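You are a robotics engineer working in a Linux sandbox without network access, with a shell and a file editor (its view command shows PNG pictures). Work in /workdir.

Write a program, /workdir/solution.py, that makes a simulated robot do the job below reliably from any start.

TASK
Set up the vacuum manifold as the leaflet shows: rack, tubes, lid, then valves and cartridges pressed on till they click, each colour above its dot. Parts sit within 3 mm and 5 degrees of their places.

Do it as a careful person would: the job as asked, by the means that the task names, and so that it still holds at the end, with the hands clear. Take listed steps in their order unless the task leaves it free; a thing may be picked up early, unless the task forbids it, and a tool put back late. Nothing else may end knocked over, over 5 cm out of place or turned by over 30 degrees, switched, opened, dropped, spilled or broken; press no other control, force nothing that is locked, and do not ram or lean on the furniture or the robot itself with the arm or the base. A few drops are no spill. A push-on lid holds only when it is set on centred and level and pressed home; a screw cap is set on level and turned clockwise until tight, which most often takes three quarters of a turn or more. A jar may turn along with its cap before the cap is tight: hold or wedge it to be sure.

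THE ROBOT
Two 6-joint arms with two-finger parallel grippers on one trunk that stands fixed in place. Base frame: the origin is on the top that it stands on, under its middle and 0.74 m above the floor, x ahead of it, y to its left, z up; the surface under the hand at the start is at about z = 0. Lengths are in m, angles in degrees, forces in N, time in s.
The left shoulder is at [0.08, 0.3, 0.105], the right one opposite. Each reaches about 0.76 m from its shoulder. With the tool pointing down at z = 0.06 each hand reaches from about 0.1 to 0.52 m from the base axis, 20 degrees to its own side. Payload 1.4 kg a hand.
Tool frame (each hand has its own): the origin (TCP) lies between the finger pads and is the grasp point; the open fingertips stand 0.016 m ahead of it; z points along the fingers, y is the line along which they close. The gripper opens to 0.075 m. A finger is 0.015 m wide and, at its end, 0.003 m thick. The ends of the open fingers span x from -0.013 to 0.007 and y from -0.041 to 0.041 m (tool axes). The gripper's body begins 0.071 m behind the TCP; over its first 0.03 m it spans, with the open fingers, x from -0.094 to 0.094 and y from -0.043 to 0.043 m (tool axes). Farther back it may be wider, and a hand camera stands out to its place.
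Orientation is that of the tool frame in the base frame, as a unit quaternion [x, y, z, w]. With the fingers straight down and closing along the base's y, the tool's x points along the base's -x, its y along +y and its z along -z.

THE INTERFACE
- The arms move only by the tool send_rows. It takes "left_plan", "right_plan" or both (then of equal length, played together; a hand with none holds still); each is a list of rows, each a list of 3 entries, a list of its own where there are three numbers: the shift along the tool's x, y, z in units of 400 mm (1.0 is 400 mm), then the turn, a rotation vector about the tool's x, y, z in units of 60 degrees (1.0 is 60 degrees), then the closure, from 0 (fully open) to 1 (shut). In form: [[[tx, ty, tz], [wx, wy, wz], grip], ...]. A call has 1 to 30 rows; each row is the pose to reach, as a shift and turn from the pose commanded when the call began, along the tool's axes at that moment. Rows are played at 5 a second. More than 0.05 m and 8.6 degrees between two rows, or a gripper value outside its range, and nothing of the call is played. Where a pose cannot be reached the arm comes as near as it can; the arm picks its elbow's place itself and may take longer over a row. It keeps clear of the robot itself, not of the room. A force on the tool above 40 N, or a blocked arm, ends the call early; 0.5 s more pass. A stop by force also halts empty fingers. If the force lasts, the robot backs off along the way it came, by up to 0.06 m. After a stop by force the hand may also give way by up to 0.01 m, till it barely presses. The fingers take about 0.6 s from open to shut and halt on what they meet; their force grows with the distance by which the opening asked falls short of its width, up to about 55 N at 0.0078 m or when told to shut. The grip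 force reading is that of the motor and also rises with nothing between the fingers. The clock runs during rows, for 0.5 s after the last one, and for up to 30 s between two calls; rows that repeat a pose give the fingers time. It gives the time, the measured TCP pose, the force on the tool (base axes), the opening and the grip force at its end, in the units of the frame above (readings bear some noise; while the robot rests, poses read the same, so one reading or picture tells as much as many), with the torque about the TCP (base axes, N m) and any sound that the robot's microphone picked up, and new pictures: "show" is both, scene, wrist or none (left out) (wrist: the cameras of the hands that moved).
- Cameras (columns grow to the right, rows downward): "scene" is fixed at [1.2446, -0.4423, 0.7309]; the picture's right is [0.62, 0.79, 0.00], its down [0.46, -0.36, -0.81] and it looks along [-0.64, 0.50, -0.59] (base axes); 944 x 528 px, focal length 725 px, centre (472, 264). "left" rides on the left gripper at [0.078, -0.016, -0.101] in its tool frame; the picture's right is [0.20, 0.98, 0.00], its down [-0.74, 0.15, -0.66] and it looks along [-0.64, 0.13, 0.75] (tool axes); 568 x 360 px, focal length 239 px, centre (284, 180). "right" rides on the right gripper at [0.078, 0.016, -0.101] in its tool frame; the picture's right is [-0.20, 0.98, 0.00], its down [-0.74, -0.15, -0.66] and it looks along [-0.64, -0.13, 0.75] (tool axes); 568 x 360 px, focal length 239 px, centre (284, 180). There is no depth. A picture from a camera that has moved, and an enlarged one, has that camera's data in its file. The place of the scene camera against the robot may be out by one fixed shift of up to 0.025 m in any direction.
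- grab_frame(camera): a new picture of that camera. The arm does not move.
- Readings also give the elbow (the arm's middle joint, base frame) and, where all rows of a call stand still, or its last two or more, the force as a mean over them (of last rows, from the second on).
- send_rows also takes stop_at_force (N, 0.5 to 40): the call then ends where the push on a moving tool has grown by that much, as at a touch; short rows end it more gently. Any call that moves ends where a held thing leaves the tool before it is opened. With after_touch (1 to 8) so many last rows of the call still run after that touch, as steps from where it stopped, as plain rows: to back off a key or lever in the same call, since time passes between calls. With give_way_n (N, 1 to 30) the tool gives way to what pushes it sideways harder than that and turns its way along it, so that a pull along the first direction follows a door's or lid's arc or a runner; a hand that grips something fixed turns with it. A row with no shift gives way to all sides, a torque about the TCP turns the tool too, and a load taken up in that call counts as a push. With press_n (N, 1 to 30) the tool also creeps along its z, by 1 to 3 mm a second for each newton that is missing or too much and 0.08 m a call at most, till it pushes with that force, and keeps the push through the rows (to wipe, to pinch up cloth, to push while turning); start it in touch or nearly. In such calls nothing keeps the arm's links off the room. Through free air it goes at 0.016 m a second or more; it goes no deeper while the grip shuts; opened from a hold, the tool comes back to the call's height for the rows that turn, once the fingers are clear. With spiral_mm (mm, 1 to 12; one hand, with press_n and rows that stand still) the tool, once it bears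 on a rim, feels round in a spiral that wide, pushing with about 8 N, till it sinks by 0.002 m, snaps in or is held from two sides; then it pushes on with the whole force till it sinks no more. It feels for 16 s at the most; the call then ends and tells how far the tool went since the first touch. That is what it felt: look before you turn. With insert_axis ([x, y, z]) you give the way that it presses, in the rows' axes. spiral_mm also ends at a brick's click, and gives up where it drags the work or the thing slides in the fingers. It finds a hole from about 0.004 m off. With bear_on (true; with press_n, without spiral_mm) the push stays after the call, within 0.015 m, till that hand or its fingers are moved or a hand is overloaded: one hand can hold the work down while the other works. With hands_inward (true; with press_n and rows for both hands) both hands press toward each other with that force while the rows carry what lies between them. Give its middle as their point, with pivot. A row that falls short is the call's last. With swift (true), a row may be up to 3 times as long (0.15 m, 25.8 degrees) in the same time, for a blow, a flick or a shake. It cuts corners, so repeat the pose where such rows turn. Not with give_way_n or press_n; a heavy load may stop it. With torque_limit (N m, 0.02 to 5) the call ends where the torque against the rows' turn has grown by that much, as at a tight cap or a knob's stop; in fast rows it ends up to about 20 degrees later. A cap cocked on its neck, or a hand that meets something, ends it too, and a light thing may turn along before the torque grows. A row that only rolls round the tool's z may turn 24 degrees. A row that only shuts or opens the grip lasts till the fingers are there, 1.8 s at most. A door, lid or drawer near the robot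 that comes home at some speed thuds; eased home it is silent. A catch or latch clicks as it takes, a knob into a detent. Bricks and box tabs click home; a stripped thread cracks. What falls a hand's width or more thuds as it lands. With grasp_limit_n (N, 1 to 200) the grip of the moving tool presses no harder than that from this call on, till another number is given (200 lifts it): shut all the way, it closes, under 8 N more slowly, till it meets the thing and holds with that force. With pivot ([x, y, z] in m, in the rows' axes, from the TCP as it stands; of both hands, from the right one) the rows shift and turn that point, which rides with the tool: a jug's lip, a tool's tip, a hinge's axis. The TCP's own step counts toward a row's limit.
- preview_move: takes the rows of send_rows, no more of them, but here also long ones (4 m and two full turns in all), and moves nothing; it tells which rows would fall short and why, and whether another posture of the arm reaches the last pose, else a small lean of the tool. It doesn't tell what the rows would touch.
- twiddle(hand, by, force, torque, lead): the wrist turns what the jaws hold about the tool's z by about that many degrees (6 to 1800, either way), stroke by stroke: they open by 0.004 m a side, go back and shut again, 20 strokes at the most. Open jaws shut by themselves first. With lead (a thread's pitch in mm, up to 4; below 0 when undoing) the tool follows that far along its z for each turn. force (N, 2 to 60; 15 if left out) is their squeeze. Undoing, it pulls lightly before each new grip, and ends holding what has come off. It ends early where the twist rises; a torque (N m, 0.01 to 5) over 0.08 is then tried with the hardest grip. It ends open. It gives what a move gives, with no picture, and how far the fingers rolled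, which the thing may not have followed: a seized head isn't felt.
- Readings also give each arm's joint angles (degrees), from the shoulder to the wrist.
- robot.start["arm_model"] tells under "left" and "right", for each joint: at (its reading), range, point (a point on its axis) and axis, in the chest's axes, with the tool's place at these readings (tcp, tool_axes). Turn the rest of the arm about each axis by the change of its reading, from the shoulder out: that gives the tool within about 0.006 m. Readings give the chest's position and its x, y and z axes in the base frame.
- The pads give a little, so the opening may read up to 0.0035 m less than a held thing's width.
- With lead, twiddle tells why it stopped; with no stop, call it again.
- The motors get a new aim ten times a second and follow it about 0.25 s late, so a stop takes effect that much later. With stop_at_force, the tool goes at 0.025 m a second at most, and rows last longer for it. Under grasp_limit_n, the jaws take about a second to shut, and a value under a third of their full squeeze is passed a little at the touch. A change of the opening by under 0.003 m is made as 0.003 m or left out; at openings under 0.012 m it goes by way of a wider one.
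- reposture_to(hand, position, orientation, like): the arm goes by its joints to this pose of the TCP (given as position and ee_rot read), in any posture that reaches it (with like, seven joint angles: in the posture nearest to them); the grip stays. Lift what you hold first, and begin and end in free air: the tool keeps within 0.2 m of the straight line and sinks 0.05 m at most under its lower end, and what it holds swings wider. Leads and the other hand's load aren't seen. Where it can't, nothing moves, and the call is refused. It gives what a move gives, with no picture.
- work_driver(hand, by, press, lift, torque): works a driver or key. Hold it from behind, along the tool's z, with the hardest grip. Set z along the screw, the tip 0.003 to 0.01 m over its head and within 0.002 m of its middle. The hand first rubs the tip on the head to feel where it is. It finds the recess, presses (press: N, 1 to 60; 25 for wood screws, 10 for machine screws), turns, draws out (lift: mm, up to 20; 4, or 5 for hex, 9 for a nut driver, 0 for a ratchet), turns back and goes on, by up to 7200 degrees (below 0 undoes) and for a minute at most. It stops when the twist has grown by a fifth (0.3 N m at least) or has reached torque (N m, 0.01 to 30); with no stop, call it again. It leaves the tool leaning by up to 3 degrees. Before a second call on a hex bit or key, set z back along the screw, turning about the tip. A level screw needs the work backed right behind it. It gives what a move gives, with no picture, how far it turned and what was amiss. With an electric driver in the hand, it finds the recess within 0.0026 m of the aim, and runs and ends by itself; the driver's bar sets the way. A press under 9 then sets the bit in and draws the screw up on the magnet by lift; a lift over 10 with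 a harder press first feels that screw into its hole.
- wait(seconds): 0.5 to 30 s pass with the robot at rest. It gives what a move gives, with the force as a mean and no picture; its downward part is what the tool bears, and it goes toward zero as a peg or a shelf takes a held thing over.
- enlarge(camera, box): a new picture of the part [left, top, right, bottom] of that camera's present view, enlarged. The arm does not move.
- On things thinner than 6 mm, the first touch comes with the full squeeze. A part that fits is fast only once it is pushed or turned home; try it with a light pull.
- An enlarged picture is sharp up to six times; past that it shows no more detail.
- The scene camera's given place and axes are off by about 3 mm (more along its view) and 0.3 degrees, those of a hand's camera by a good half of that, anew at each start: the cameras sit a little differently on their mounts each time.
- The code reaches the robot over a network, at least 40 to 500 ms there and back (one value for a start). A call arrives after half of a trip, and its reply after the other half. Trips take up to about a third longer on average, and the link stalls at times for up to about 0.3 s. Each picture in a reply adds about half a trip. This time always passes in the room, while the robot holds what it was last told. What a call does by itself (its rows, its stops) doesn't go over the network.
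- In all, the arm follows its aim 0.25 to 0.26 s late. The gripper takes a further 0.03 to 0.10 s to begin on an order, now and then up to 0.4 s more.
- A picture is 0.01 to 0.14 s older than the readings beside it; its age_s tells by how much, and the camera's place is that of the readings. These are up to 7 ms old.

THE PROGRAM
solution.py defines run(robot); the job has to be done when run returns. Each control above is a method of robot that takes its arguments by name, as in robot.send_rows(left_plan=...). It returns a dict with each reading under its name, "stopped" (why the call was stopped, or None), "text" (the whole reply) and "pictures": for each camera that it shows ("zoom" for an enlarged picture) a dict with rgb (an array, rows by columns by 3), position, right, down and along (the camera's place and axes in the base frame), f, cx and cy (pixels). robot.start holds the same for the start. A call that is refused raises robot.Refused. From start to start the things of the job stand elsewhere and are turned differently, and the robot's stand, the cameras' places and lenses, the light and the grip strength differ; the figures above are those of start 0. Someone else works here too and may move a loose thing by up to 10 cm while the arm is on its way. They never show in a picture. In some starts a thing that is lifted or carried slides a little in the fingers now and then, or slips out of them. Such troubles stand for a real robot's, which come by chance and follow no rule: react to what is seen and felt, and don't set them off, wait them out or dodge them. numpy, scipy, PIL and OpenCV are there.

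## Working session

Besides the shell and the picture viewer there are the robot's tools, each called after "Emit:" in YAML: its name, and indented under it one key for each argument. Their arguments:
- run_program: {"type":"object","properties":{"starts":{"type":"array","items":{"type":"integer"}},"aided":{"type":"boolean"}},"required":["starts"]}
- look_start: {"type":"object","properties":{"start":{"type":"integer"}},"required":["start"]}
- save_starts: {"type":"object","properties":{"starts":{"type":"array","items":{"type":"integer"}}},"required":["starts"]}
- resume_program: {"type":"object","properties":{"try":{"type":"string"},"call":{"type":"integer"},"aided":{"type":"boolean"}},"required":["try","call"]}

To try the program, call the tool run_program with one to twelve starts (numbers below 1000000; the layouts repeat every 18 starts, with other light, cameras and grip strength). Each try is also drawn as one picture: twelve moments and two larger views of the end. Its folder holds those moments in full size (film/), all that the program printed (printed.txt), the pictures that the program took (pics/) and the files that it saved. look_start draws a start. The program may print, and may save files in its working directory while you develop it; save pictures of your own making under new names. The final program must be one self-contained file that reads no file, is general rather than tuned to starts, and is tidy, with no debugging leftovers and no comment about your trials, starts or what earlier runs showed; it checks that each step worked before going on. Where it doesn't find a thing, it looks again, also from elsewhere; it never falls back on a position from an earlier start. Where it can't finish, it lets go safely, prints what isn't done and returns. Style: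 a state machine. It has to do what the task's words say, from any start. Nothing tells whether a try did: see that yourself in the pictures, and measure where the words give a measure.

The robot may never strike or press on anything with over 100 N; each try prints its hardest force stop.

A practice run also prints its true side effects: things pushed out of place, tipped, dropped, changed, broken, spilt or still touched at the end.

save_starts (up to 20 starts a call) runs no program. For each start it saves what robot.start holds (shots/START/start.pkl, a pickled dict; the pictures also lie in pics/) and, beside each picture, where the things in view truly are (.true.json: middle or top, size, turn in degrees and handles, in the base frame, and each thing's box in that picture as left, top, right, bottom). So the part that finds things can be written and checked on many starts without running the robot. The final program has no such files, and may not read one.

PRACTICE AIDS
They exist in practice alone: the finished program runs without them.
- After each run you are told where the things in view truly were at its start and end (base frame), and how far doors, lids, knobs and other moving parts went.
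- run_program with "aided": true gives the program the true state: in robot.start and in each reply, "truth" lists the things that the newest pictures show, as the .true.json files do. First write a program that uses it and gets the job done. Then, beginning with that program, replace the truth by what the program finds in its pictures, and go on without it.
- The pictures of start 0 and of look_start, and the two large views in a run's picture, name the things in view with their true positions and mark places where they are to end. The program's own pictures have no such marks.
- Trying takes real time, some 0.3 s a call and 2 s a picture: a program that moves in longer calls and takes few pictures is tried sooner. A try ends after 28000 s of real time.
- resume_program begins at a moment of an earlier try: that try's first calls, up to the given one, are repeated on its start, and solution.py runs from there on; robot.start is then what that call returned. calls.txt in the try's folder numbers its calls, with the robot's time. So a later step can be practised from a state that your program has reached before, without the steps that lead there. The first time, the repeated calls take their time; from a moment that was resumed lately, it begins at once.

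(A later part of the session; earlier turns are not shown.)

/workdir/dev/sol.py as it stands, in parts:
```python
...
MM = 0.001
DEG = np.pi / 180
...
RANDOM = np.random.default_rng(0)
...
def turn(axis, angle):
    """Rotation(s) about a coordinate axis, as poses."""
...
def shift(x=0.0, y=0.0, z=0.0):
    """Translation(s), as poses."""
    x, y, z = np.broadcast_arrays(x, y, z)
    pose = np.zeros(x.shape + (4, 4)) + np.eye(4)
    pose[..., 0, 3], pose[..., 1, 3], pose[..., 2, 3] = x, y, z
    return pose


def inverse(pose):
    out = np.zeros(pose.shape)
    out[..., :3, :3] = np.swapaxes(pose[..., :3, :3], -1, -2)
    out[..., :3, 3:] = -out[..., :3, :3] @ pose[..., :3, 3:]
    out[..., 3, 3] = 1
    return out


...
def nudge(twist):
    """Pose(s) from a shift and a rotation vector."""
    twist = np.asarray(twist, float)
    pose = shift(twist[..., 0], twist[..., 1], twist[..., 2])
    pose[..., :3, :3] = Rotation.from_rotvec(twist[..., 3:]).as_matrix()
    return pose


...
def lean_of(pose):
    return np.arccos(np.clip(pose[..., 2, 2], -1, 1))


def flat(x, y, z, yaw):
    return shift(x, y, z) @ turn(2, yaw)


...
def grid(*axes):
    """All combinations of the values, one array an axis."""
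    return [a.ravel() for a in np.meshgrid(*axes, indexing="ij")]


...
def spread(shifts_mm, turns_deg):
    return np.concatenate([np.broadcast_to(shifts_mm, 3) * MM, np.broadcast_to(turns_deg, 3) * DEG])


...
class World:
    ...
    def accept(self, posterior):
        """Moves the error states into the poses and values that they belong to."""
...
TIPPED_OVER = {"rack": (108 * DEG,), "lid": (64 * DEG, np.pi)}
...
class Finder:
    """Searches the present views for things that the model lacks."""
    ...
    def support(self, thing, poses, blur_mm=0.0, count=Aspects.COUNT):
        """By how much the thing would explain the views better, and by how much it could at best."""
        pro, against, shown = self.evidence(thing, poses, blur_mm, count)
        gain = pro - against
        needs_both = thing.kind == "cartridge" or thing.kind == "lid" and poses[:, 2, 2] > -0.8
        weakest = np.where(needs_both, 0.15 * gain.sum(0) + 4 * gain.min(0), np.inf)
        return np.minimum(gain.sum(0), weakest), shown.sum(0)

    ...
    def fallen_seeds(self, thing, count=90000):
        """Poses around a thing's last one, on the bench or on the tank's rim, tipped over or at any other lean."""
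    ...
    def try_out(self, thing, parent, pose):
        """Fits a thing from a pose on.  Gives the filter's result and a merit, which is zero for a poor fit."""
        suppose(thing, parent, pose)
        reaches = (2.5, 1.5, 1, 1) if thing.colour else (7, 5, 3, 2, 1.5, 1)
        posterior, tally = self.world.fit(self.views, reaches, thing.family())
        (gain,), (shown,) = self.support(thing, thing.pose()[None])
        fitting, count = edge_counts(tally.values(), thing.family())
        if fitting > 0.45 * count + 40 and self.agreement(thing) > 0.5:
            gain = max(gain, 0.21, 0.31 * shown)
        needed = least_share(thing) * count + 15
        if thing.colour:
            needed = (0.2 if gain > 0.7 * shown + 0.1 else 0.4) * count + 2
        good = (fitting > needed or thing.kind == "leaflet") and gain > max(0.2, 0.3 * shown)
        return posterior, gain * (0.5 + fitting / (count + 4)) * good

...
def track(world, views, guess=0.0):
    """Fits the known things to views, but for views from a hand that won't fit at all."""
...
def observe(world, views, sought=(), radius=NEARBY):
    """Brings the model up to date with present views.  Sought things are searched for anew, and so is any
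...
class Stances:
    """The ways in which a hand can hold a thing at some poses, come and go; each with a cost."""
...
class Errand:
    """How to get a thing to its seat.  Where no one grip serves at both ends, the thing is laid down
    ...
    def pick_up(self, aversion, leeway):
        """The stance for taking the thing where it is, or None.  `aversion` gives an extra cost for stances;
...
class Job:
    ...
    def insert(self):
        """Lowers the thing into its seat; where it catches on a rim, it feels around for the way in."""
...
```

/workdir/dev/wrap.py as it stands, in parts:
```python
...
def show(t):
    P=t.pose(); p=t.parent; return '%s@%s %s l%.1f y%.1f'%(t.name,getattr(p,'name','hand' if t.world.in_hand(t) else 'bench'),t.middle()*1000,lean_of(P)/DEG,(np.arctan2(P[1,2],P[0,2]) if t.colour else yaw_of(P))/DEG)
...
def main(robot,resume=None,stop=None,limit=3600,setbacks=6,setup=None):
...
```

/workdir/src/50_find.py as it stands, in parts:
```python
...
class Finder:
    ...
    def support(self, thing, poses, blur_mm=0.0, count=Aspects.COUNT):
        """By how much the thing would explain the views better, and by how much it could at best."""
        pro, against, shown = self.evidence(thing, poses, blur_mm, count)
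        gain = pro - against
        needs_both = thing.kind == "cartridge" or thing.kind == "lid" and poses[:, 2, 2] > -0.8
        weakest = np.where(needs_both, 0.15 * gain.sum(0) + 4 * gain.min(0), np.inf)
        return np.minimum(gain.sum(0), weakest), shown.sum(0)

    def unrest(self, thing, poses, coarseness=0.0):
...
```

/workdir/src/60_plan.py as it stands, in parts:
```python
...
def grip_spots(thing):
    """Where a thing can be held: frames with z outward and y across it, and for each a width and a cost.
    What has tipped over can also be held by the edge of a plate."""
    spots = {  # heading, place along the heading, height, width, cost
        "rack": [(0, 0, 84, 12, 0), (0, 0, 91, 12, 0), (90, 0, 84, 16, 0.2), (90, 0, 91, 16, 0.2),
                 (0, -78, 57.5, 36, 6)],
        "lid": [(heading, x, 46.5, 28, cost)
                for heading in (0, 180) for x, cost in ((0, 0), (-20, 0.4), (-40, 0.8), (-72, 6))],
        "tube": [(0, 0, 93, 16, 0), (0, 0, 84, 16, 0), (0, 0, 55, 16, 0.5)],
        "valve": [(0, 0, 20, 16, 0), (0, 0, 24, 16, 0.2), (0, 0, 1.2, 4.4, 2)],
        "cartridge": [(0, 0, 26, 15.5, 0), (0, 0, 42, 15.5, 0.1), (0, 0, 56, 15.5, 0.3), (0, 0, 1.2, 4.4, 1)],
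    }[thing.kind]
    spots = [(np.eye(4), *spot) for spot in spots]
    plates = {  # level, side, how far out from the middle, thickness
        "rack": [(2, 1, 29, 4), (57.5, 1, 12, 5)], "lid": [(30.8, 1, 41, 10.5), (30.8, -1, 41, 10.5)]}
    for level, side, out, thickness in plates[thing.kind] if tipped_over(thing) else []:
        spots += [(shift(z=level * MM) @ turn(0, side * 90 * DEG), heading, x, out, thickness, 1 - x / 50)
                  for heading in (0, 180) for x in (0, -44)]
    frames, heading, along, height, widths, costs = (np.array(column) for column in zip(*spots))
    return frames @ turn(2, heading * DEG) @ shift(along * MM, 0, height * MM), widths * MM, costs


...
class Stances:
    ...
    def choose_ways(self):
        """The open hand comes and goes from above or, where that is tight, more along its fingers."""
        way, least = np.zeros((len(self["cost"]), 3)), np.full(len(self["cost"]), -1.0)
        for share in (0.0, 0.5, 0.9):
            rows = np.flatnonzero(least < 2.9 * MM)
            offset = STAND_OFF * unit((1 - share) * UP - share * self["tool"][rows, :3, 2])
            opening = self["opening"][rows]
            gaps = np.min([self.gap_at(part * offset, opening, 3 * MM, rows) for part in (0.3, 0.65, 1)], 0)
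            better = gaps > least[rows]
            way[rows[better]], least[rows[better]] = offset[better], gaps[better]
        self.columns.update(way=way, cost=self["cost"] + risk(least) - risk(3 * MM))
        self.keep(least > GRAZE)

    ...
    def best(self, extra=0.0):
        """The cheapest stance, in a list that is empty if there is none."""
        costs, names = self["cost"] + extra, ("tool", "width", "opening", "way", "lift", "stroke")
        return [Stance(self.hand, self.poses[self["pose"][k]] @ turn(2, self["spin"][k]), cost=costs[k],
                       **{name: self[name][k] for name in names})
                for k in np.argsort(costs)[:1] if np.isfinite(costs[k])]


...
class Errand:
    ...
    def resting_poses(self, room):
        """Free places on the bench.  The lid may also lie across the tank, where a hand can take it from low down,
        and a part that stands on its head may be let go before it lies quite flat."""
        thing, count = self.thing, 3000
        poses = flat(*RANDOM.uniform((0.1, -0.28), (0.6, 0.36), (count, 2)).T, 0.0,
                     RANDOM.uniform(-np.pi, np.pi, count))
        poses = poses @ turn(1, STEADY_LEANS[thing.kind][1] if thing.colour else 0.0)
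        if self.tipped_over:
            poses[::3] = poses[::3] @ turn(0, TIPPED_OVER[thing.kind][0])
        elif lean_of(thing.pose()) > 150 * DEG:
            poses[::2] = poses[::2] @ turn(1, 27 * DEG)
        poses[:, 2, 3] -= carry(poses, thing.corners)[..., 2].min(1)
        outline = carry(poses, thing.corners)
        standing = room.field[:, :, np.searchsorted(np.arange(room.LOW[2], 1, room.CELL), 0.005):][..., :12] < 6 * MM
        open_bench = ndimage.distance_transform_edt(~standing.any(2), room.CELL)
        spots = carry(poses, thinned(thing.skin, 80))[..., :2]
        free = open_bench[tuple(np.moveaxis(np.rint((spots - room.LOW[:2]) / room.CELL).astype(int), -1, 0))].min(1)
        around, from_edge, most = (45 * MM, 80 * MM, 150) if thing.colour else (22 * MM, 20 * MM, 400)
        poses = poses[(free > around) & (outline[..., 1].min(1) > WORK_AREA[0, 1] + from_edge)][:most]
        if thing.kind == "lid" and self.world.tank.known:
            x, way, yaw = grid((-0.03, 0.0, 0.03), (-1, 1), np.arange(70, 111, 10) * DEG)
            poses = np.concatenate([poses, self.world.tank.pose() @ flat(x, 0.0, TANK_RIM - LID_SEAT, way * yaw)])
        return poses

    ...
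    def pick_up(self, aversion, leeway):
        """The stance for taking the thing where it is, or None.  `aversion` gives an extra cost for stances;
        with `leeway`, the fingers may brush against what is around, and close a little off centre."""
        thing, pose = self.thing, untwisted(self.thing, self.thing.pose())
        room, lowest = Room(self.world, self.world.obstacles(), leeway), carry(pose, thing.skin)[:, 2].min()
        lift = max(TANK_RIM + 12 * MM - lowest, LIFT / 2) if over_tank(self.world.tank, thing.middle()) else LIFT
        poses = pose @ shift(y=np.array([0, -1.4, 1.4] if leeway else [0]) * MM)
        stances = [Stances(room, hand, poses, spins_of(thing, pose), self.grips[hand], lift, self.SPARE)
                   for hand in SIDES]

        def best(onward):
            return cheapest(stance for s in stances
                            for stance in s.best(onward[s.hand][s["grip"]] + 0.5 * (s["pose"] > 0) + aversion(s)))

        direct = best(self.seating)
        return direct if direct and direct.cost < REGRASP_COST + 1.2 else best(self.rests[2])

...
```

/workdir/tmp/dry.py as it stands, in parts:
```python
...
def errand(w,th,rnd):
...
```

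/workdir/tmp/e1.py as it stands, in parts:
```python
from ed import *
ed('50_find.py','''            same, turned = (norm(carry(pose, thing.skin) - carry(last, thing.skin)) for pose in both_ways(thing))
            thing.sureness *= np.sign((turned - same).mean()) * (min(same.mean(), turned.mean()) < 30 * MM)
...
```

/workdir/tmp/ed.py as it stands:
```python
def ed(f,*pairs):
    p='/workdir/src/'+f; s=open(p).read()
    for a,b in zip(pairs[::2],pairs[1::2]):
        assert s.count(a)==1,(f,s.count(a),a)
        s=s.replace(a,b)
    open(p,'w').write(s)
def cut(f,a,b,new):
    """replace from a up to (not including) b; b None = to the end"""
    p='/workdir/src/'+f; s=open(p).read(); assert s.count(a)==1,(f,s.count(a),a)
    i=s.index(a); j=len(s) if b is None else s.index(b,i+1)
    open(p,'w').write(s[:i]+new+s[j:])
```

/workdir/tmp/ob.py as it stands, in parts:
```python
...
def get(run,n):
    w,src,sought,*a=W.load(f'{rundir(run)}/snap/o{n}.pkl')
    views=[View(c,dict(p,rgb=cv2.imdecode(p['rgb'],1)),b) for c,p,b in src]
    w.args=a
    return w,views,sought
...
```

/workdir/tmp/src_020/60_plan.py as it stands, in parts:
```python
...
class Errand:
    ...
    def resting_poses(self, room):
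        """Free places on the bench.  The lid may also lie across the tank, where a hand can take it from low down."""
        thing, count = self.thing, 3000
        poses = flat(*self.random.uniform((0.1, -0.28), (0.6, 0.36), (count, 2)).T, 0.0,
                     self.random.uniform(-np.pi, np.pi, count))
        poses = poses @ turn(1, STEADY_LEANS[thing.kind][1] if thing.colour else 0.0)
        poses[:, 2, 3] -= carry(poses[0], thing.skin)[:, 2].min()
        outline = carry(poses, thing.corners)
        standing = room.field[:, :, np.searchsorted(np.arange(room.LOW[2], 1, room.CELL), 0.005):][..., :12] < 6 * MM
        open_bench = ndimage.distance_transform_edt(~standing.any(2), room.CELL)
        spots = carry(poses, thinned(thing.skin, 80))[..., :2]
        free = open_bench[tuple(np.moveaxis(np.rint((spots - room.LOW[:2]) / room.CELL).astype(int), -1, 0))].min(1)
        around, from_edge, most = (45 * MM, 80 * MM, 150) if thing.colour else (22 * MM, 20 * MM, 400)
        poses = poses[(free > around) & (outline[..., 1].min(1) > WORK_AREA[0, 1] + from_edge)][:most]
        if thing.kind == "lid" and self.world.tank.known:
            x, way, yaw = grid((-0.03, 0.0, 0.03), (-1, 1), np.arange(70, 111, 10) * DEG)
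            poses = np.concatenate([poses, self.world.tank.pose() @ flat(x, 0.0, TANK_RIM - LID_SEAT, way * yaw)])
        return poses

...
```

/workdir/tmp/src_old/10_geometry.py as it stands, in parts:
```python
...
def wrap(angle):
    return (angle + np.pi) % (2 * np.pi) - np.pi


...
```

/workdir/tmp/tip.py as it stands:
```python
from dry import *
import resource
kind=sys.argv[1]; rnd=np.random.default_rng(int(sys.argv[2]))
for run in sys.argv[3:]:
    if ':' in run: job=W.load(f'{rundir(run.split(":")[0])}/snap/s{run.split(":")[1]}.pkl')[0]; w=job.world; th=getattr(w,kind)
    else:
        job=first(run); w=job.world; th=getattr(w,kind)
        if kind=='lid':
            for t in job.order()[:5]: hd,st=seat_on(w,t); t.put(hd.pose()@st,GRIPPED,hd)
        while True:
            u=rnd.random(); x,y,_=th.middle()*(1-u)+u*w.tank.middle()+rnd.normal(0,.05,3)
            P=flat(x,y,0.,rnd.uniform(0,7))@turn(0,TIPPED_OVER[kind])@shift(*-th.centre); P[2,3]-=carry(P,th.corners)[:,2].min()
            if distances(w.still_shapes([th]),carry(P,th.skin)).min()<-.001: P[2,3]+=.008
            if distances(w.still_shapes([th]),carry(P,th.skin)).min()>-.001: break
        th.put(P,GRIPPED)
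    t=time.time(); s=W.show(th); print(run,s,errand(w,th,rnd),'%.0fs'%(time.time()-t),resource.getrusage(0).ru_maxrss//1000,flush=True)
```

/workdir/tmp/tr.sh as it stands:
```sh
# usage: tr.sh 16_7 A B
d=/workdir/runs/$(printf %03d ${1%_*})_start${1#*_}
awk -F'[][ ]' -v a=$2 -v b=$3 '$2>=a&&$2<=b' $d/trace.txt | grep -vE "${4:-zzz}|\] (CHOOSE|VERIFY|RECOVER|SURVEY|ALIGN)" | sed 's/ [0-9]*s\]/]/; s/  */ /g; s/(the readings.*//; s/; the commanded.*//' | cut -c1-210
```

```bash
cd /workdir/tmp; python3 - <<'E'
from ob import *
np.set_printoptions(precision=2)
for n in (310,316,323,329,335,341):
    w,views,sought=get('22_79',n)
    w.accept(track(w,views)[0]); w.aim(views)
    f=Finder(w,views); th=w.lid
    P=flat(.5404,.1786,.0334,81.4*DEG)@turn(0,np.pi)@shift(*-th.centre)
    tw=RANDOM.normal(0,1,(40,6))*spread((5,5,3),(0,0,4)); A=shift(.54,.178,.033); Ps=A@nudge(tw)@inverse(A)@P
    print(n,w.leaflet.known,[np.ravel(f.support(th,P[None],b,c)) for b,c in ((0,480),(3,120),(6,120),(10,45))],np.percentile(f.support(th,Ps,10,45)[0],(50,90)))
    S=f.fallen_seeds(th); g=f.support(th,S,10,45)[0]; print('   ',np.sort(g)[::-1][[0,10,100,500]])
E
```

```text
310 True [array([0.75, 3.01]), array([0.54, 3.09]), array([0.28, 3.09]), array([0.15, 3.03])] [-0.04  0.18]
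    [ 0.22  0.12  0.03 -0.22]
316 True [array([0.64, 2.84]), array([0.4 , 2.81]), array([0.15, 2.81]), array([0.19, 2.83])] [-0.01  0.2 ]
    [ 0.18  0.1  -0.03 -0.25]
323 True [array([0.83, 2.8 ]), array([0.61, 2.75]), array([0.34, 2.75]), array([0.19, 2.67])] [0.05 0.19]
    [ 0.17  0.05 -0.08 -0.24]
329 True [array([0.59, 2.91]), array([0.38, 2.9 ]), array([0.18, 2.9 ]), array([0.  , 2.77])] [0.01 0.12]
    [ 0.22  0.12 -0.05 -0.22]
335 True [array([0.88, 3.16]), array([0.69, 3.09]), array([0.43, 3.09]), array([0.11, 3.  ])] [0.   0.13]
    [ 0.42  0.26  0.05 -0.14]
341 True [array([0.76, 2.75]), array([0.54, 2.72]), array([0.26, 2.72]), array([0.17, 2.6 ])] [0.14 0.22]
    [ 0.19  0.1  -0.04 -0.21]
```

```bash
cd /workdir/tmp; python3 - <<'E'
from ed import *
ed('50_find.py','''        """By how much the thing would explain the views better, and by how much it could at best."""
''','''        """By how much the thing would explain the views better, and by how much it could at best.
        On its back, the lid shows no colours and hardly stands out from the board."""
''','''        gain = pro - against
        needs_both = thing.kind == "cartridge" or thing.kind == "lid" and poses[:, 2, 2] > -0.8
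        weakest = np.where(needs_both, 0.15 * gain.sum(0) + 4 * gain.min(0), np.inf)
        return np.minimum(gain.sum(0), weakest), shown.sum(0)
''','''        gain, on_back = pro - against, (thing.kind == "lid") & (poses[:, 2, 2] < -0.9)
        needs_both = (thing.kind in ("cartridge", "lid")) & ~on_back
        weakest = np.where(needs_both, 0.15 * gain.sum(0) + 4 * gain.min(0), np.inf)
        return np.minimum(gain.sum(0), weakest), shown.sum(0) * np.where(on_back, 0.3, 1)
''')
ed('60_plan.py','''        poses = pose @ shift(y=np.array([0, -1.4, 1.4] if leeway else [0]) * MM)
''','''        poses = pose @ shift(y=np.array([0, -1.4, 1.4] if leeway else [0]) * MM)
        if thing.kind == "lid" and lean_of(pose) > 160 * DEG:
            side, tilt = grid((-1, 1), np.array([15, 19, 23]) * DEG)
            edges = shift(0, side * 44 * MM, 31 * MM)
            poses = pose @ edges @ turn(0, -side * tilt) @ inverse(edges)
''','''        with `leeway`, the fingers may brush against what is around, and close a little off centre."""''',
'''        with `leeway`, the fingers may brush against what is around, and close a little off centre.
        A lid that lies on its back rocks up as they close on its edge."""''',
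'''"lid": [(30.8, 1, 41, 10.5), (30.8, -1, 41, 10.5)]}''','''"lid": [(30.8, 1, 41, 12.5), (30.8, -1, 41, 12.5)]}''')
E
cd ..; python3 build.py; cd tmp; sed -i 's/TIPPED_OVER\[kind\]/TIPPED_OVER[kind][int(sys.argv[2])%len(TIPPED_OVER[kind])]/' tip.py; (python3 ob.py -v -q 22_79:310,316,323,329,335,341 > a.txt &  python3 tip.py lid 1 22_75 22_76 22_77 22_78 22_79 22_80 22_82 >b.txt; wait); cat a.txt b.txt| grep -v "^found\|cand board\|cand leaf"
```

```text
 cand lid 0.62 [539. 180.  35.] 177; 0.54 [545. 178.  31.] 172; 0.51 [545. 179.  31.] 170; 0.07 [762. 258.  36.] 2;
22_79 310 15.3s ['lid@bench [540.2 179.   33.6] l179.5 y81.4']
 cand lid 0.55 [540. 180.  34.] 179; 0.34 [543. 179.  31.] 173; 0.11 [493. 164.  43.] 171; -0.03 [525.  78.  38.] 176;
22_79 316 14.8s ['lid@bench [540.2 179.4  34.4] l179.7 y81.6', 'leaflet@bench [843.  212.2 130. ] l0.0 y9.5']
 cand lid 0.71 [539. 180.  33.] 177; 0.65 [541. 180.  34.] 178; 0.17 [744. 204.  56.] 168; 0.02 [851. 197.  31.] 168;
22_79 323 14.0s ['lid@bench [540.2 178.9  34.2] l179.7 y81.6']
 cand lid 0.00 [789. 251.  35.] 4; 0.00 [776. 317.  32.] 0; 0.00 [765. 306.  31.] 1; 0.00 [796. 254.  34.] 4;
22_79 329 12.5s []
 cand lid 0.68 [540. 180.  33.] 179; 0.62 [541. 179.  32.] 177; 0.19 [558. 175.  29.] 177; 0.08 [629. 271.  40.] 170;
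22_79 335 11.4s ['lid@bench [540.3 179.3  34.3] l179.7 y-98.6']
 cand lid 0.73 [539. 180.  34.] 178; 0.60 [542. 180.  35.] 180; 0.12 [781. 254.  37.] 167; 0.00 [777. 227.  56.] 52;
22_79 341 14.7s ['lid@bench [540.2 179.2  34. ] l179.9 y81.7']
22_75 lid@bench [478.4 241.9  26.5] l180.0 y11.1 lid:NOPICK 9s 269
22_76 lid@bench [503.1 156.4  26.5] l180.0 y25.7 lid:NOPICK 6s 269
22_77 lid@bench [592.4 155.9  26.5] l180.0 y-31.3 lid:R-90(13)R90(7)R90(7)R90(7)R90(7)LOOP 9s 269
22_78 lid@bench [468.3 331.7  26.5] l180.0 y-170.7 lid:NOPICK 5s 269
22_79 lid@bench [485.5 246.5  26.5] l180.0 y-24.9 lid:NOPICK 7s 291
22_80 lid@bench [523.8 231.1  26.5] l180.0 y26.5 lid:NOPICK 5s 291
22_82 lid@bench [320.8 232.5  26.5] l180.0 y-123.6 lid:NOPICK 6s 302
```

```bash
cd /workdir/tmp; sed -i 's/carry(P,th.skin)).min()<-.001: P/carry(P,th.skin)+.004*UP).min()<-.001: P/' tip.py; cat > lb.py <<'E'
from dry import *
run,n=sys.argv[1].split(':')
w,views,sought=get(run,n); observe(w,views,sought,*w.args); th=w.lid; print(W.show(th))
ok=Stances.keep
if '-k' in sys.argv:
    e=Errand(w,th); e.rests
    def keep(s,rows): ok(s,rows); print('keep',s.hand,len(s['cost']),end='; ')
    og=Stances.gap_at
    def gap_at(s,*a): g=og(s,*a); print('gaps',np.sort(g)[::-1][:4]*1000); return g
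    Stances.keep=keep; Stances.gap_at=gap_at
    print(e.pick_up(lambda s:0,0.0015)); Stances.keep=ok; Stances.gap_at=og
    poses,values,onward=e.rests
    for l in (0,64): m=(abs(lean_of(poses)/DEG-l)<1)&(poses[:,2,3]<.08); print(l,m.sum(),np.sort(values[m])[[0,5,20]])
    print('tank',values[poses[:,2,3]>.08])
    g=e.grips['left']
    for k in range(len(g.tools)):
        if g.widths[k]<.02 and np.isfinite(onward['left'][k]) and k%3==1: print(g.tools[k,:3,3]*1000,g.tools[k,:3,2],'%.1f'%onward['left'][k],end=' | ')
print(errand(w,th,np.random.default_rng(0)))
E
python3 lb.py 22_79:323 -k
```

```text
lid@bench [540.2 178.9  34.2] l179.7 y-98.4
keep left 177; gaps [-1.8 -1.8 -1.8 -1.8]
keep left 16; gaps [0. 0. 0. 0.]
keep left 16; gaps [4. 4. 4. 4.]
gaps [0.8 0.8 0.8 0.8]
gaps [-1.5 -1.5 -1.5 -1.5]
gaps [-3.3 -3.3 -3.3 -3.3]
gaps [3. 3. 3. 3.]
gaps [3. 3. 3. 3.]
gaps [1. 1. 1. 1.]
gaps [3. 3. 3. 3.]
gaps [3. 3. 3. 3.]
gaps [3. 3. 3. 3.]
gaps [3. 3. 3. 3.]
gaps [3. 3. 3. 3.]
keep left 16; keep right 182; gaps [-1.7 -1.8 -1.8 -2. ]
keep right 5; gaps [0. 0. 0. 0.]
keep right 5; gaps [4.  3.9 3.8 3.1]
gaps [0.8 0.8 0.6 0.5]
gaps [-1.5 -1.5 -1.6 -1.7]
gaps [-3.4 -3.4 -3.4 -3.7]
gaps [3. 3. 3. 3.]
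gaps [3. 3. 3. 3.]
gaps [0.7 0.7 0.6 0.5]
gaps [3. 3. 3. 3.]
gaps [3. 3. 3. 3.]
gaps [3. 3. 3. 3.]
gaps [3. 3. 3. 3.]
gaps [3. 3. 3. 3.]
keep right 5; Stance(hand='left', pose=array([[-0.1, -0.9, -0.4,  0.5],
       [-1. ,  0.1,  0.1,  0.2],
       [ 0. ,  0.4, -0.9,  0. ],
       [ 0. ,  0. ,  0. ,  1. ]]), tool=array([[ 0.1,  0.4,  0.9,  0.5],
       [ 1. , -0.1, -0.1,  0.2],
       [-0. ,  0.9, -0.4,  0. ],
       [ 0. ,  0. ,  0. ,  1. ]]), width=np.float64(0.0125), opening=np.float64(0.030500000000000003), way=array([-0.,  0.,  0.]), lift=np.float64(0.052000000000000005), cost=np.float64(9.36271061690236), stroke=array([0., 0., 0.]))
0 60 [2.9 3.  3.2]
64 52 [4.8 5.1 5.8]
tank [3.9 4.  4.1 4.4 7.4 3.9 4.  4.1 7.3 7.2 3.9 4.  4.1 7.7 7.5 3.9 4.  4.2 7.4 7.2 4.  4.1 4.4 8.4 7.6 3.9 4.1 4.7 8.3 7.4]
[-51.9 -48.9  30.8] [ 0.6  0.8 -0. ] 13.4 | [-52.8 -47.8  30.8] [ 0.7  0.7 -0. ] 13.3 | [-53.5 -46.9  30.8] [ 0.7  0.7 -0. ] 13.0 | [-54.1 -45.8  30.8] [ 0.8  0.6 -0. ] 12.7 | [-54.5 -44.8  30.8] [ 0.9  0.5 -0. ] 12.4 | [-54.9 -43.5  30.8] [ 0.9  0.4 -0. ] 12.1 | [-2.  46.  30.8] [ 0. -1. -0.] 6.0 | [-3.6 45.  30.8] [ 0.3 -0.9 -0. ] 6.0 | [-4.5 43.9 30.8] [ 0.6 -0.8 -0. ] 6.1 | [-4.8 43.4 30.8] [ 0.7 -0.7 -0. ] 6.3 | [-5.1 42.9 30.8] [ 0.7 -0.7 -0. ] 6.3 | [-5.2 42.3 30.8] [ 0.8 -0.6 -0. ] 6.3 | [-5.3 41.8 30.8] [ 0.9 -0.5 -0. ] 6.3 | [-5.4 41.1 30.8] [ 0.9 -0.4 -0. ] 6.3 | [-13.1  42.4  30.8] [ 1.  -0.3 -0. ] 6.6 | [-46.   54.   30.8] [ 0. -1. -0.] 6.8 | [-50.3  52.5  30.8] [ 0.3 -0.9 -0. ] 7.2 | [-53.1  50.5  30.8] [ 0.6 -0.8 -0. ] 7.1 | [-54.2  49.3  30.8] [ 0.7 -0.7 -0. ] 7.1 | [-55.   48.2  30.8] [ 0.7 -0.7 -0. ] 7.1 | [-55.7  47.   30.8] [ 0.8 -0.6 -0. ] 7.1 | [-56.3  45.8  30.8] [ 0.9 -0.5 -0. ] 7.1 | [-56.7  44.2  30.8] [ 0.9 -0.4 -0. ] 7.1 | [-57.1  42.4  30.8] [ 1.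  -0.3 -0. ] 6.9 | [-57.2  40.8  30.8] [ 1.  -0.1 -0. ] 7.1 | [ 2.  54.  30.8] [-0. -1. -0.] 6.7 | [ 6.3 52.5 30.8] [-0.3 -0.9 -0. ] 6.8 | [ 9.1 50.5 30.8] [-0.6 -0.8 -0. ] 7.0 | [10.2 49.3 30.8] [-0.7 -0.7 -0. ] 7.1 | [11.  48.2 30.8] [-0.7 -0.7 -0. ] 7.3 | [11.7 47.  30.8] [-0.8 -0.6 -0. ] 7.6 | [12.3 45.8 30.8] [-0.9 -0.5 -0. ] 9.9 | [12.7 44.2 30.8] [-0.9 -0.4 -0. ] 10.0 | [46.  52.  30.8] [-0. -1. -0.] 7.1 | [49.6 50.7 30.8] [-0.3 -0.9 -0. ] 7.2 | [51.9 48.9 30.8] [-0.6 -0.8 -0. ] 9.8 | [52.8 47.8 30.8] [-0.7 -0.7 -0. ] 9.7 | [53.5 46.9 30.8] [-0.7 -0.7 -0. ] 9.5 | [54.1 45.8 30.8] [-0.8 -0.6 -0. ] 9.2 | [54.5 44.8 30.8] [-0.9 -0.5 -0. ] 8.8 | [54.9 43.5 30.8] [-0.9 -0.4 -0. ] 8.6 | [55.1 41.9 30.8] [-1.  -0.3 -0. ] 10.2 | lid:L-90(10)R-90(7)R-90(7)R-90(7)R-90(7)LOOP
```

```bash
cd /workdir/tmp; python3 - <<'E'
from ed import *
ed('60_plan.py','''        if self.tipped_over:
            poses[::3] = poses[::3] @ turn(0, TIPPED_OVER[thing.kind][0])
        elif lean_of''','''        if self.tipped_over and thing.kind == "rack":
            poses[::3] = poses[::3] @ turn(0, *TIPPED_OVER["rack"])
        elif thing.colour and lean_of''')
E
cd ..; python3 build.py; cd tmp; (python3 lb.py 22_79:323; python3 lb.py 22_82:382; python3 tip.py lid 2 22_75 22_76 22_77 22_78 22_79 22_80 22_82) > a.txt &  python3 tip.py lid 1 22_75 22_76 22_77 22_78 22_79 22_80 22_82 22_81 22_83 >b.txt; wait; cat a.txt b.txt
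```

```text
lid@bench [540.2 178.9  34.2] l179.7 y-98.4
lid:NOPICK
lid@bench [241.2 310.6  26.5] l177.8 y47.8
lid:R90(17)^L75(5)^R75(1)
22_75 lid@bench [446.9 237.2  50.5] l64.0 y-119.3 lid:L0(6)L54(1) 7s 252
22_76 lid@bench [429.  125.1  50.5] l64.0 y169.6 lid:L-90(10)^R75(1) 6s 252
22_77 lid@bench [583.2 230.4  50.5] l64.0 y127.6 lid:L90(18)^L75(11)^L60(7)L0(4)R48(1) 6s 252
22_78 lid@bench [720.5 -54.   42.5] l64.0 y41.9 lid:R-90(16)^L75(6)^R82(2) 4s 252
22_79 lid@bench [489.2 310.   50.5] l64.0 y-101.5 lid:Lnan(10)R60(5)^L67(1) 7s 304
22_80 lid@bench [548.7 219.8  50.5] l64.0 y175.7 lid:R-90(11)^L82(1) 6s 304
22_82 lid@bench [257.5 232.3  42.5] l64.0 y-25.9 lid:Rnan(8)L60(1) 6s 316
22_75 lid@bench [478.4 241.9  34.5] l180.0 y11.1 lid:NOPICK 6s 252
22_76 lid@bench [503.1 156.4  34.5] l180.0 y25.7 lid:L90(17)^R75(5)^L75(1) 6s 252
22_77 lid@bench [592.4 155.9  34.5] l180.0 y-31.3 lid:L-90(14)^R75(1) 7s 252
22_78 lid@bench [468.3 331.7  34.5] l180.0 y-170.7 lid:R90(12)^L75(1) 5s 252
22_79 lid@bench [485.5 246.5  34.5] l180.0 y-24.9 lid:NOPICK 5s 279
22_80 lid@bench [523.8 231.1  34.5] l180.0 y26.5 lid:NOPICK 4s 280
22_82 lid@bench [320.8 232.5  26.5] l180.0 y-123.6 lid:NOPICK 4s 311
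22_81 lid@bench [480.2 305.9  34.5] l180.0 y-4.8 lid:NOPICK 4s 335
22_83 lid@bench [523.6 298.5  34.5] l180.0 y127.0 lid:L90(13)^R75(2) 5s 335/workdir/tmp/dry.py:6: RuntimeWarning: invalid value encountered in arccos
  G=inverse(s.pose)@s.tool; return np.arccos(-G[2,2])/DEG*(-1 if G[2,0]>0 else 1)
```

```bash
cd /workdir/tmp; python3 - <<'E'
from ed import *
ed('60_plan.py','''        if self.tipped_over and thing.kind == "rack":
            poses[::3] = poses[::3] @ turn(0, *TIPPED_OVER["rack"])
''','''        if self.tipped_over:
            leans = TIPPED_OVER["rack"] if thing.kind == "rack" else (-22 * DEG, 22 * DEG)
            poses[::3] = poses[::3] @ turn(0, RANDOM.choice(leans, count // 3))
''','''        """Free places on the bench.  The lid may also lie across the tank, where a hand can take it from low down,
        and a part that stands on its head may be let go before it lies quite flat."""
''','''        """Free places on the bench.  The lid may also lie across the tank, where a hand can take it from low down.
        What has to be turned over may be let go when it is only partly turned."""
''','''        """The open hand comes and goes from above or, where that is tight, more along its fingers."""
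        way, least = np.zeros((len(self["cost"]), 3)), np.full(len(self["cost"]), -1.0)
        for share in (0.0, 0.5, 0.9):
            rows = np.flatnonzero(least < 2.9 * MM)
''','''        """The open hand comes and goes from above or, where that is tight or a finger is underneath,
        more along its fingers."""
        way, least = np.zeros((len(self["cost"]), 3)), np.full(len(self["cost"]), -1.0)
        for least_share in (0.0, 0.5, 0.9):
            rows = np.flatnonzero(least < 2.9 * MM)
            share = np.maximum(least_share, np.abs(self["tool"][rows, 2, 1:2]) > 0.6)
'''.replace('least_share','along'))
E
cd ..; python3 build.py; cd tmp; (python3 lb.py 22_79:323; python3 lb.py 22_82:382; python3 tip.py lid 2 22_75 22_76 22_77 22_78 22_79 22_80 22_82; python3 tip.py rack 2 22_75 22_76 22_77 22_78) > a.txt &  python3 tip.py lid 1 22_75 22_76 22_77 22_78 22_79 22_80 22_82 22_81 22_83 >b.txt; wait; cat a.txt b.txt
```

```text
lid@bench [540.2 178.9  34.2] l179.7 y-98.4
lid:R90(13X)L60(4)R60(1)
lid@bench [241.2 310.6  26.5] l177.8 y47.8
lid:R90(14)L0(4)R60(1)
22_75 lid@bench [446.9 237.2  50.5] l64.0 y-119.3 lid:L0(6)L54(1) 8s 248
22_76 lid@bench [429.  125.1  50.5] l64.0 y169.6 lid:L-90(10)^R75(1) 6s 248
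22_77 lid@bench [583.2 230.4  50.5] l64.0 y127.6 lid:L90(7)R67(1) 6s 248
22_78 lid@bench [720.5 -54.   42.5] l64.0 y41.9 lid:R-90(9)R67(1) 5s 269
22_79 lid@bench [489.2 310.   50.5] l64.0 y-101.5 lid:Lnan(11)R54(1) 7s 322
22_80 lid@bench [548.7 219.8  50.5] l64.0 y175.7 lid:L-90(9)L67(2) 7s 322
22_82 lid@bench [257.5 232.3  42.5] l64.0 y-25.9 lid:Rnan(7)L54(1) 6s 322
22_75 rack@bench [559.1 168.5  28.8] l108.0 y175.7 rack:L90(9)R90(4)d42 16s 374
22_76 rack@bench [564.8 188.9  28.8] l108.0 y15.5 rack:L90(9)R75(5)R60(1) 11s 374
22_77 rack@bench [561.4 131.4  28.8] l108.0 y-25.9 rack:L-90(8)L90(4)d42 14s 374
22_78 rack@bench [508.8 149.7  28.8] l108.0 y178.8 rack:L90(9)L90(4)d42 9s 374
22_75 lid@bench [478.4 241.9  34.5] l180.0 y11.1 lid:NOPICK 7s 247
22_76 lid@bench [503.1 156.4  34.5] l180.0 y25.7 lid:NOPUT 4s 247
22_77 lid@bench [592.4 155.9  34.5] l180.0 y-31.3 lid:R-90(10)R67(1) 8s 247
22_78 lid@bench [468.3 331.7  34.5] l180.0 y-170.7 lid:R90(12)^L75(1) 5s 247
22_79 lid@bench [485.5 246.5  34.5] l180.0 y-24.9 lid:NOPICK 5s 280
22_80 lid@bench [523.8 231.1  34.5] l180.0 y26.5 lid:L-90(15)R67(6)^L82(1) 7s 280
22_82 lid@bench [320.8 232.5  26.5] l180.0 y-123.6 lid:NOPICK 5s 294
22_81 lid@bench [480.2 305.9  34.5] l180.0 y-4.8 lid:NOPICK 5s 337
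22_83 lid@bench [523.6 298.5  34.5] l180.0 y127.0 lid:L90(13)^R75(2) 5s 337/workdir/tmp/dry.py:6: RuntimeWarning: invalid value encountered in arccos
  G=inverse(s.pose)@s.tool; return np.arccos(-G[2,2])/DEG*(-1 if G[2,0]>0 else 1)
```

```bash
cd /workdir; cat > solution.py <<'E'
import sys; sys.path.insert(0,'/workdir/dev')
import wrap
def run(robot): wrap.main(robot,resume=('022_start79',302),limit=2500,setbacks=12,stop=lambda j,nm:nm=='reach' and j.thing.kind=='valve')
E
ls runs/022_start79/snap/s302.pkl runs/022_start82/snap/s368.pkl; sed -n '300,304p' runs/022_start79/calls.txt | cut -c1-100
```

```text
runs/022_start79/snap/s302.pkl
runs/022_start82/snap/s368.pkl
300 652.2 s send_rows
301 658.0 s send_rows
302 659.7 s send_rows
303 660.6 s reposture_to
304 665.4 s send_rows
```

Emit:
resume_program:
  try: "022_start79"
  call: 302
  aided: true

```text
start 79: the program ran to its end; ended at 930 s after 108 calls; force stops 0; side effects: none; picture: runs/023_start79/film.png
truly, at the start (base frame, m): manifold tank middle [0.47, 0.0, 0.062], turned 0.0 degrees; collection rack middle [0.459, 0.147, 0.057], turned 29.0 degrees; manifold lid middle [0.47, 0.322, 0.035], turned 164.0 degrees; red collection tube middle [0.216, 0.082, 0.058], turned 0.0 degrees; yellow collection tube middle [0.112, 0.082, 0.058], turned 0.0 degrees; green collection tube middle [0.268, 0.082, 0.058], turned 0.0 degrees; blue collection tube middle [0.164, 0.082, 0.058], turned 0.0 degrees; red flow valve middle [0.19, -0.096, 0.015], turned 67.0 degrees; red extraction cartridge middle [0.285, 0.173, 0.009], turned -101.0 degrees; yellow flow valve middle [0.261, -0.105, 0.015], turned 137.0 degrees; yellow extraction cartridge middle [0.126, 0.044, 0.017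], turned -91.0 degrees; green flow valve middle [0.167, -0.008, 0.023], turned -168.0 degrees; green extraction cartridge middle [0.216, 0.02, 0.045], turned 0.0 degrees; blue flow valve middle [0.32, 0.106, 0.015], turned -96.0 degrees; blue extraction cartridge middle [0.021, 0.115, 0.009], turned 65.0 degrees; lid board middle [0.45, 0.24, 0.004], turned 0.0 degrees
truly, at the end (base frame, m): manifold tank middle [0.557, -0.023, 0.062], turned 0.0 degrees; collection rack middle [0.535, -0.024, 0.061], turned 0.0 degrees; manifold lid middle [0.533, -0.024, 0.125], turned -1.0 degrees; red collection tube middle [0.469, -0.024, 0.067], turned -50.0 degrees; yellow collection tube middle [0.514, -0.025, 0.067], turned -80.0 degrees; green collection tube middle [0.557, -0.024, 0.067], turned 167.0 degrees; blue collection tube middle [0.601, -0.025, 0.067], turned 153.0 degrees; red flow valve middle [0.19, -0.096, 0.015], turned 67.0 degrees; red extraction cartridge middle [0.292, 0.202, 0.009], turned 71.0 degrees; yellow flow valve middle [0.261, -0.105, 0.015], turned 137.0 degrees; yellow extraction cartridge middle [0.126, 0.044, 0.017], turned -91.0 degrees; green flow valve middle [0.167, -0.008, 0.023], turned -168.0 degrees; green extraction cartridge middle [0.216, 0.02, 0.045], turned 0.0 degrees; blue flow valve middle [0.32, 0.106, 0.015], turned -96.0 degrees; blue extraction cartridge middle [0.021, 0.115, 0.009], turned 65.0 degrees; lid board middle [0.45, 0.24, 0.004], turned 0.0 degrees
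truly, parts that move: spectrophotometer wavelength dial turns from 0 (shut) to 150 (open) degrees: -0 at the start, -0 to -0 on the way, -0 at the end
Setback: the fingers missed the lid
```

```bash
cd /workdir/tmp; sh tr.sh 23_79 0 200 settle | cut -c1-200; cd ..; sed -i "s/'022_start79',302/'022_start82',368/" solution.py
```

```text
[0] SEARCH 
[8] look 10.9s left hand [-0.8 -0.7 -0.1] 
[8] REACH lid 
[8] INSPECT 
[13] look 2.1s left hand [-0. -0. -0.] 
[13] REACH lid 
[17] look 1.9s right hand [-1.6 0.2 0.4] 
[17] GRASP lid@bench [541.1 178.5 34.3] l179.7 y81.4 right slant 18 at [ -5.6 -50.7 30.8] open 31 cost 9.5 q [ 60. 66. 55. -0. 43. -59.] 
[22] CARRY w 10.7 
[24] LAY_DOWN 
[26] look 1.7s right hand [-1.2 1.5 -0.2] inhand [ 0.4 -0.1 2.9 0.2 0.5 -0.1]; leaflet@bench [1080.8 207.9 130. ] l0.0 y41.8;
[30] REACH lid 
[34] look 1.8s right hand [-0.8 -1.9 0.8] 
[34] REACH lid 
[41] look 1.6s left hand [ 0.9 -0.5 0.6] 
[41] GRASP lid@bench [ 577.4 -172.5 38.2] l22.0 y179.8 left slant 67 at [10.9 -0. 49. ] open 46 cost 5.7 q [-49. 60. 55. 2. -37. -40.] 
[46] !! Setback: the fingers missed the lid
[49] SEARCH 
[57] look 6.7s left hand [ 0.1 0. -0. ] lid@bench [ 578. -186.1 27.5] l0.3 y178.1;
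[57] REACH lid 
[60] look 1.8s right hand [ 0.4 -1.5 0.5] 
[60] GRASP lid@bench [ 577.9 -186. 27.3] l0.3 y178.1 right slant 60 at [10.5 0. 50.3] open 46 cost 5.6 q [ 17. 26. 110. -14. 16. 10.] 
[64] CARRY w 27.8 
[66] LAY_DOWN 
[68] look 0.9s right hand [-3.7 -0.6 -0.6] inhand [-0.2 -0. 0.3 -0. -0.3 -0. ];
[72] REACH lid 
[78] look 2.9s left hand [ 0.9 -1.4 -0.5] 
[78] GRASP lid@bench [515.3 -22.1 125.2] l0.6 y-90.6 left slant 75 at [-11.1 0. 47.4] open 46 cost 0.9 q [-20. 36. 77. 17. 66. 37.] 
[83] CARRY w 27.8 
[90] look 1.2s left hand [ 0.6 0. -0.9] inhand [ 0.9 -0.1 -1.2 -0.3 -0.2 0. ];
[98] look 1.0s left hand [-1.2 -2.2 -0.9] inhand [ 0.1 -0. -0.2 -0. 0. 0. ];
[100] INSERT off [-0. -0.5 31.8 0.3 -0.2 -0. ] 
[102] RELEASE off [-0.3 0. 0.4 0.4 0.5 -0. ] 
[108] look 3.1s left hand [-1.2 -1.1 0.1] 
[108] REACH blue valve 
[108] stopped by dev
[108] END ['lid', 'rack', 'red tube', 'yellow tube', 'green tube', 'blue tube'] real 420 cpu 60
```

Emit:
resume_program:
  try: "022_start82"
  call: 368
  aided: true

```text
start 82: the program ran to its end; ended at 1095 s after 83 calls; force stops 0; side effects: none; picture: runs/024_start82/film.png
truly, at the start (base frame, m): manifold tank middle [0.57, 0.0, 0.062], turned 0.0 degrees; collection rack middle [0.579, 0.174, 0.057], turned 124.0 degrees; manifold lid middle [0.209, 0.289, 0.027], turned 74.0 degrees; red collection tube middle [0.316, 0.082, 0.058], turned 0.0 degrees; yellow collection tube middle [0.212, 0.082, 0.058], turned 0.0 degrees; green collection tube middle [0.368, 0.082, 0.058], turned 0.0 degrees; blue collection tube middle [0.264, 0.082, 0.058], turned 0.0 degrees; red flow valve middle [0.244, -0.068, 0.023], turned 68.0 degrees; red extraction cartridge middle [0.173, -0.13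, 0.009], turned -45.0 degrees; yellow flow valve middle [0.408, -0.045, 0.009], turned 99.0 degrees; yellow extraction cartridge middle [0.264, 0.02, 0.045], turned 0.0 degrees; green flow valve middle [0.22, -0.1, 0.015], turned -169.0 degrees; green extraction cartridge middle [0.316, 0.02, 0.045], turned 0.0 degrees; blue flow valve middle [0.469, -0.099, 0.015], turned 45.0 degrees; blue extraction cartridge middle [0.431, 0.071, 0.009], turned 177.0 degrees; lid board middle [0.54, 0.243, 0.004], turned -1.0 degrees
truly, at the end (base frame, m): manifold tank middle [0.57, 0.0, 0.062], turned 0.0 degrees; collection rack middle [0.546, -0.001, 0.061], turned 180.0 degrees; manifold lid middle [0.546, 0.0, 0.125], turned 0.0 degrees; red collection tube middle [0.48, 0.0, 0.067], turned 37.0 degrees; yellow collection tube middle [0.525, 0.0, 0.067], turned -69.0 degrees; green collection tube middle [0.569, -0.001, 0.067], turned -143.0 degrees; blue collection tube middle [0.613, -0.001, 0.067], turned -163.0 degrees; red flow valve middle [0.244, -0.07, 0.023], turned 69.0 degrees; red extraction cartridge middle [0.173, -0.13, 0.009], turned -45.0 degrees; yellow flow valve middle [0.408, -0.045, 0.009], turned 99.0 degrees; yellow extraction cartridge middle [0.263, 0.019, 0.045], turned 1.0 degrees; green flow valve middle [0.22, -0.1, 0.015], turned -169.0 degrees; green extraction cartridge middle [0.315, 0.019, 0.045], turned 1.0 degrees; blue flow valve middle [0.469, -0.099, 0.015], turned 45.0 degrees; blue extraction cartridge middle [0.431, 0.071, 0.009], turned 177.0 degrees; lid board middle [0.54, 0.243, 0.004], turned -1.0 degrees
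truly, parts that move: spectrophotometer wavelength dial turns from 0 (shut) to 150 (open) degrees: -0 at the start, -0 to -0 on the way, -0 at the end
```

```bash
cd /workdir/tmp; for d in ../runs/01[678]_* ../runs/02*; do [ -f $d/trace.txt ] && s=$(grep -o "^\[[0-9]* \|leaflet@[^;]*\|LOST leaflet" $d/trace.txt | grep -B1 leaflet | tr -d '\n' | sed 's/leaflet@bench//g; s/130. \] l0.0//g; s/--//g; s/  */ /g') && [ -n "$s" ] && echo ${d#../runs/} $s | cut -c1-230; done; sh tr.sh 24_82 0 200 "settle\|REACH" | cut -c1-170 | head -24; python3 ob.py -v -m 23_79:26
```

```text
016_start10 [15 [893.8 203.7 y2.6[49 [845.9 312.7 y0.3[109 [1026.6 211.1 y5.1
016_start12 [15 [891.6 219.5 y-0.0
016_start6 [15 [901.5 272.7 y8.0
017_start46 [15 [899.1 198.8 y2.6
017_start48 [15 [868.5 225.9 y-16.7[379 [957.8 225.2 y4.2
017_start50 [15 [894.2 208.6 y-4.1
017_start51 [15 [902.9 203.9 y1.7
018_start37 [15 [904.7 258.7 y-3.0[35 [898.5 260.5 y-2.9
018_start39 [15 [868.8 292.2 y7.9[29 [864.5 293. y7.9
018_start41 [228 LOST leaflet[267 [901.6 275.2 y0.5
018_start52 [15 [888. 208.8 y4.4
020_start54 [244 [896.3 277.7 y-1.2
020_start55 [15 [902.1 256.9 y-3.9[29 [898.8 257.2 y-3.9
020_start56 [64 [869.7 199.5 y-5.3
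020_start57 [15 [883.7 295.1 y4.7
020_start60 [15 [912.9 266.5 y12.9
021_start65 [99 [907.1 275.6 y-4.1
021_start67 [15 [901. 256.6 y-1.9
022_start75 [15 [866.5 297. y2.6
022_start76 [15 [850.2 263.1 y1.4
022_start78 [15 [905.6 274.6 y18.6
022_start79 [50 [952.6 290.4 y17.1[316 [842.6 205.8 y7.4
022_start81 [29 [909.2 263. y-4.7
022_start82 [15 [894.7 196.2 y1.6[49 [836.3 321.1 y15.8[73 LOST leaflet[88 [887.9 206.5 y2.8
023_start79 [26 [1080.8 207.9 y41.8
[0] SEARCH 
[8] look 8.4s right hand [-0.3 -0.3 -0.6] 
[8] REACH lid 
[8] INSPECT 
[13] look 1.3s right hand [ 0.4 -0.2 0. ] 
[13] REACH lid 
[13] INSPECT 
[18] look 1.3s right hand [0. 0. 0.] 
[18] REACH lid 
[24] look 1.2s right hand [ 0.7 -0. -0.3] 
[24] GRASP lid@bench [240. 310.2 26. ] l179.4 y47.9 right slant 19 at [-5.6 50.7 30.8] open 31 cost 9.6 q [ 55. 66. 56. 9. -55. 47.] 
[26] settle 0.3 in 2
[28] settle 0.3 in 1
[30] CARRY w 10.6 
[33] LAY_DOWN 
[35] look 1.4s right hand [-0.1 -1.4 -0.7] inhand [-1.7 -0.2 0.8 -0.1 6.9 0.1];
[35] CARRY w 10.6 
[36] LAY_DOWN 
[38] look 0.5s right hand [-0.7 0.9 0.1] inhand [-0.1 -0. 0.3 -0. -0.1 0.1];
[42] REACH lid 
[47] look 1.9s right hand [ 0.5 1.5 -0.2] lid@bench [ 500.9 -197.8 26.5] l0.5 y53.1;
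[47] REACH lid 
[50] look 2.9s right hand [ 1.6 -1.2 -0.3] 
[50] GRASP lid@bench [ 501.3 -197.9 26.8] l0.6 y53.2 right slant 60 at [-10.5 -0. 50.3] open 46 cost 0.8 q [ -1. 17. 119. -1. -44. -34.] 
 cand lid -0.24 [ 575. -172.   56.] 24;
 cand leaflet 0.09 [1045.  211.  130.] 0; 0.03 [1014.  186.  130.] 0; -0.05 [844. 161. 130.] 0; -0.11 [807. 263. 130.] 0;
found [] sure {'tank': 206, 'green tube': 119, 'blue tube': 238}
23_79 26 1.2s ['lid@hand [ 576.3 -172.8   56.2] l23.6 y-0.5 [-0.  0. -0.  0.  0.  0.]', 'LOST leaflet']
```

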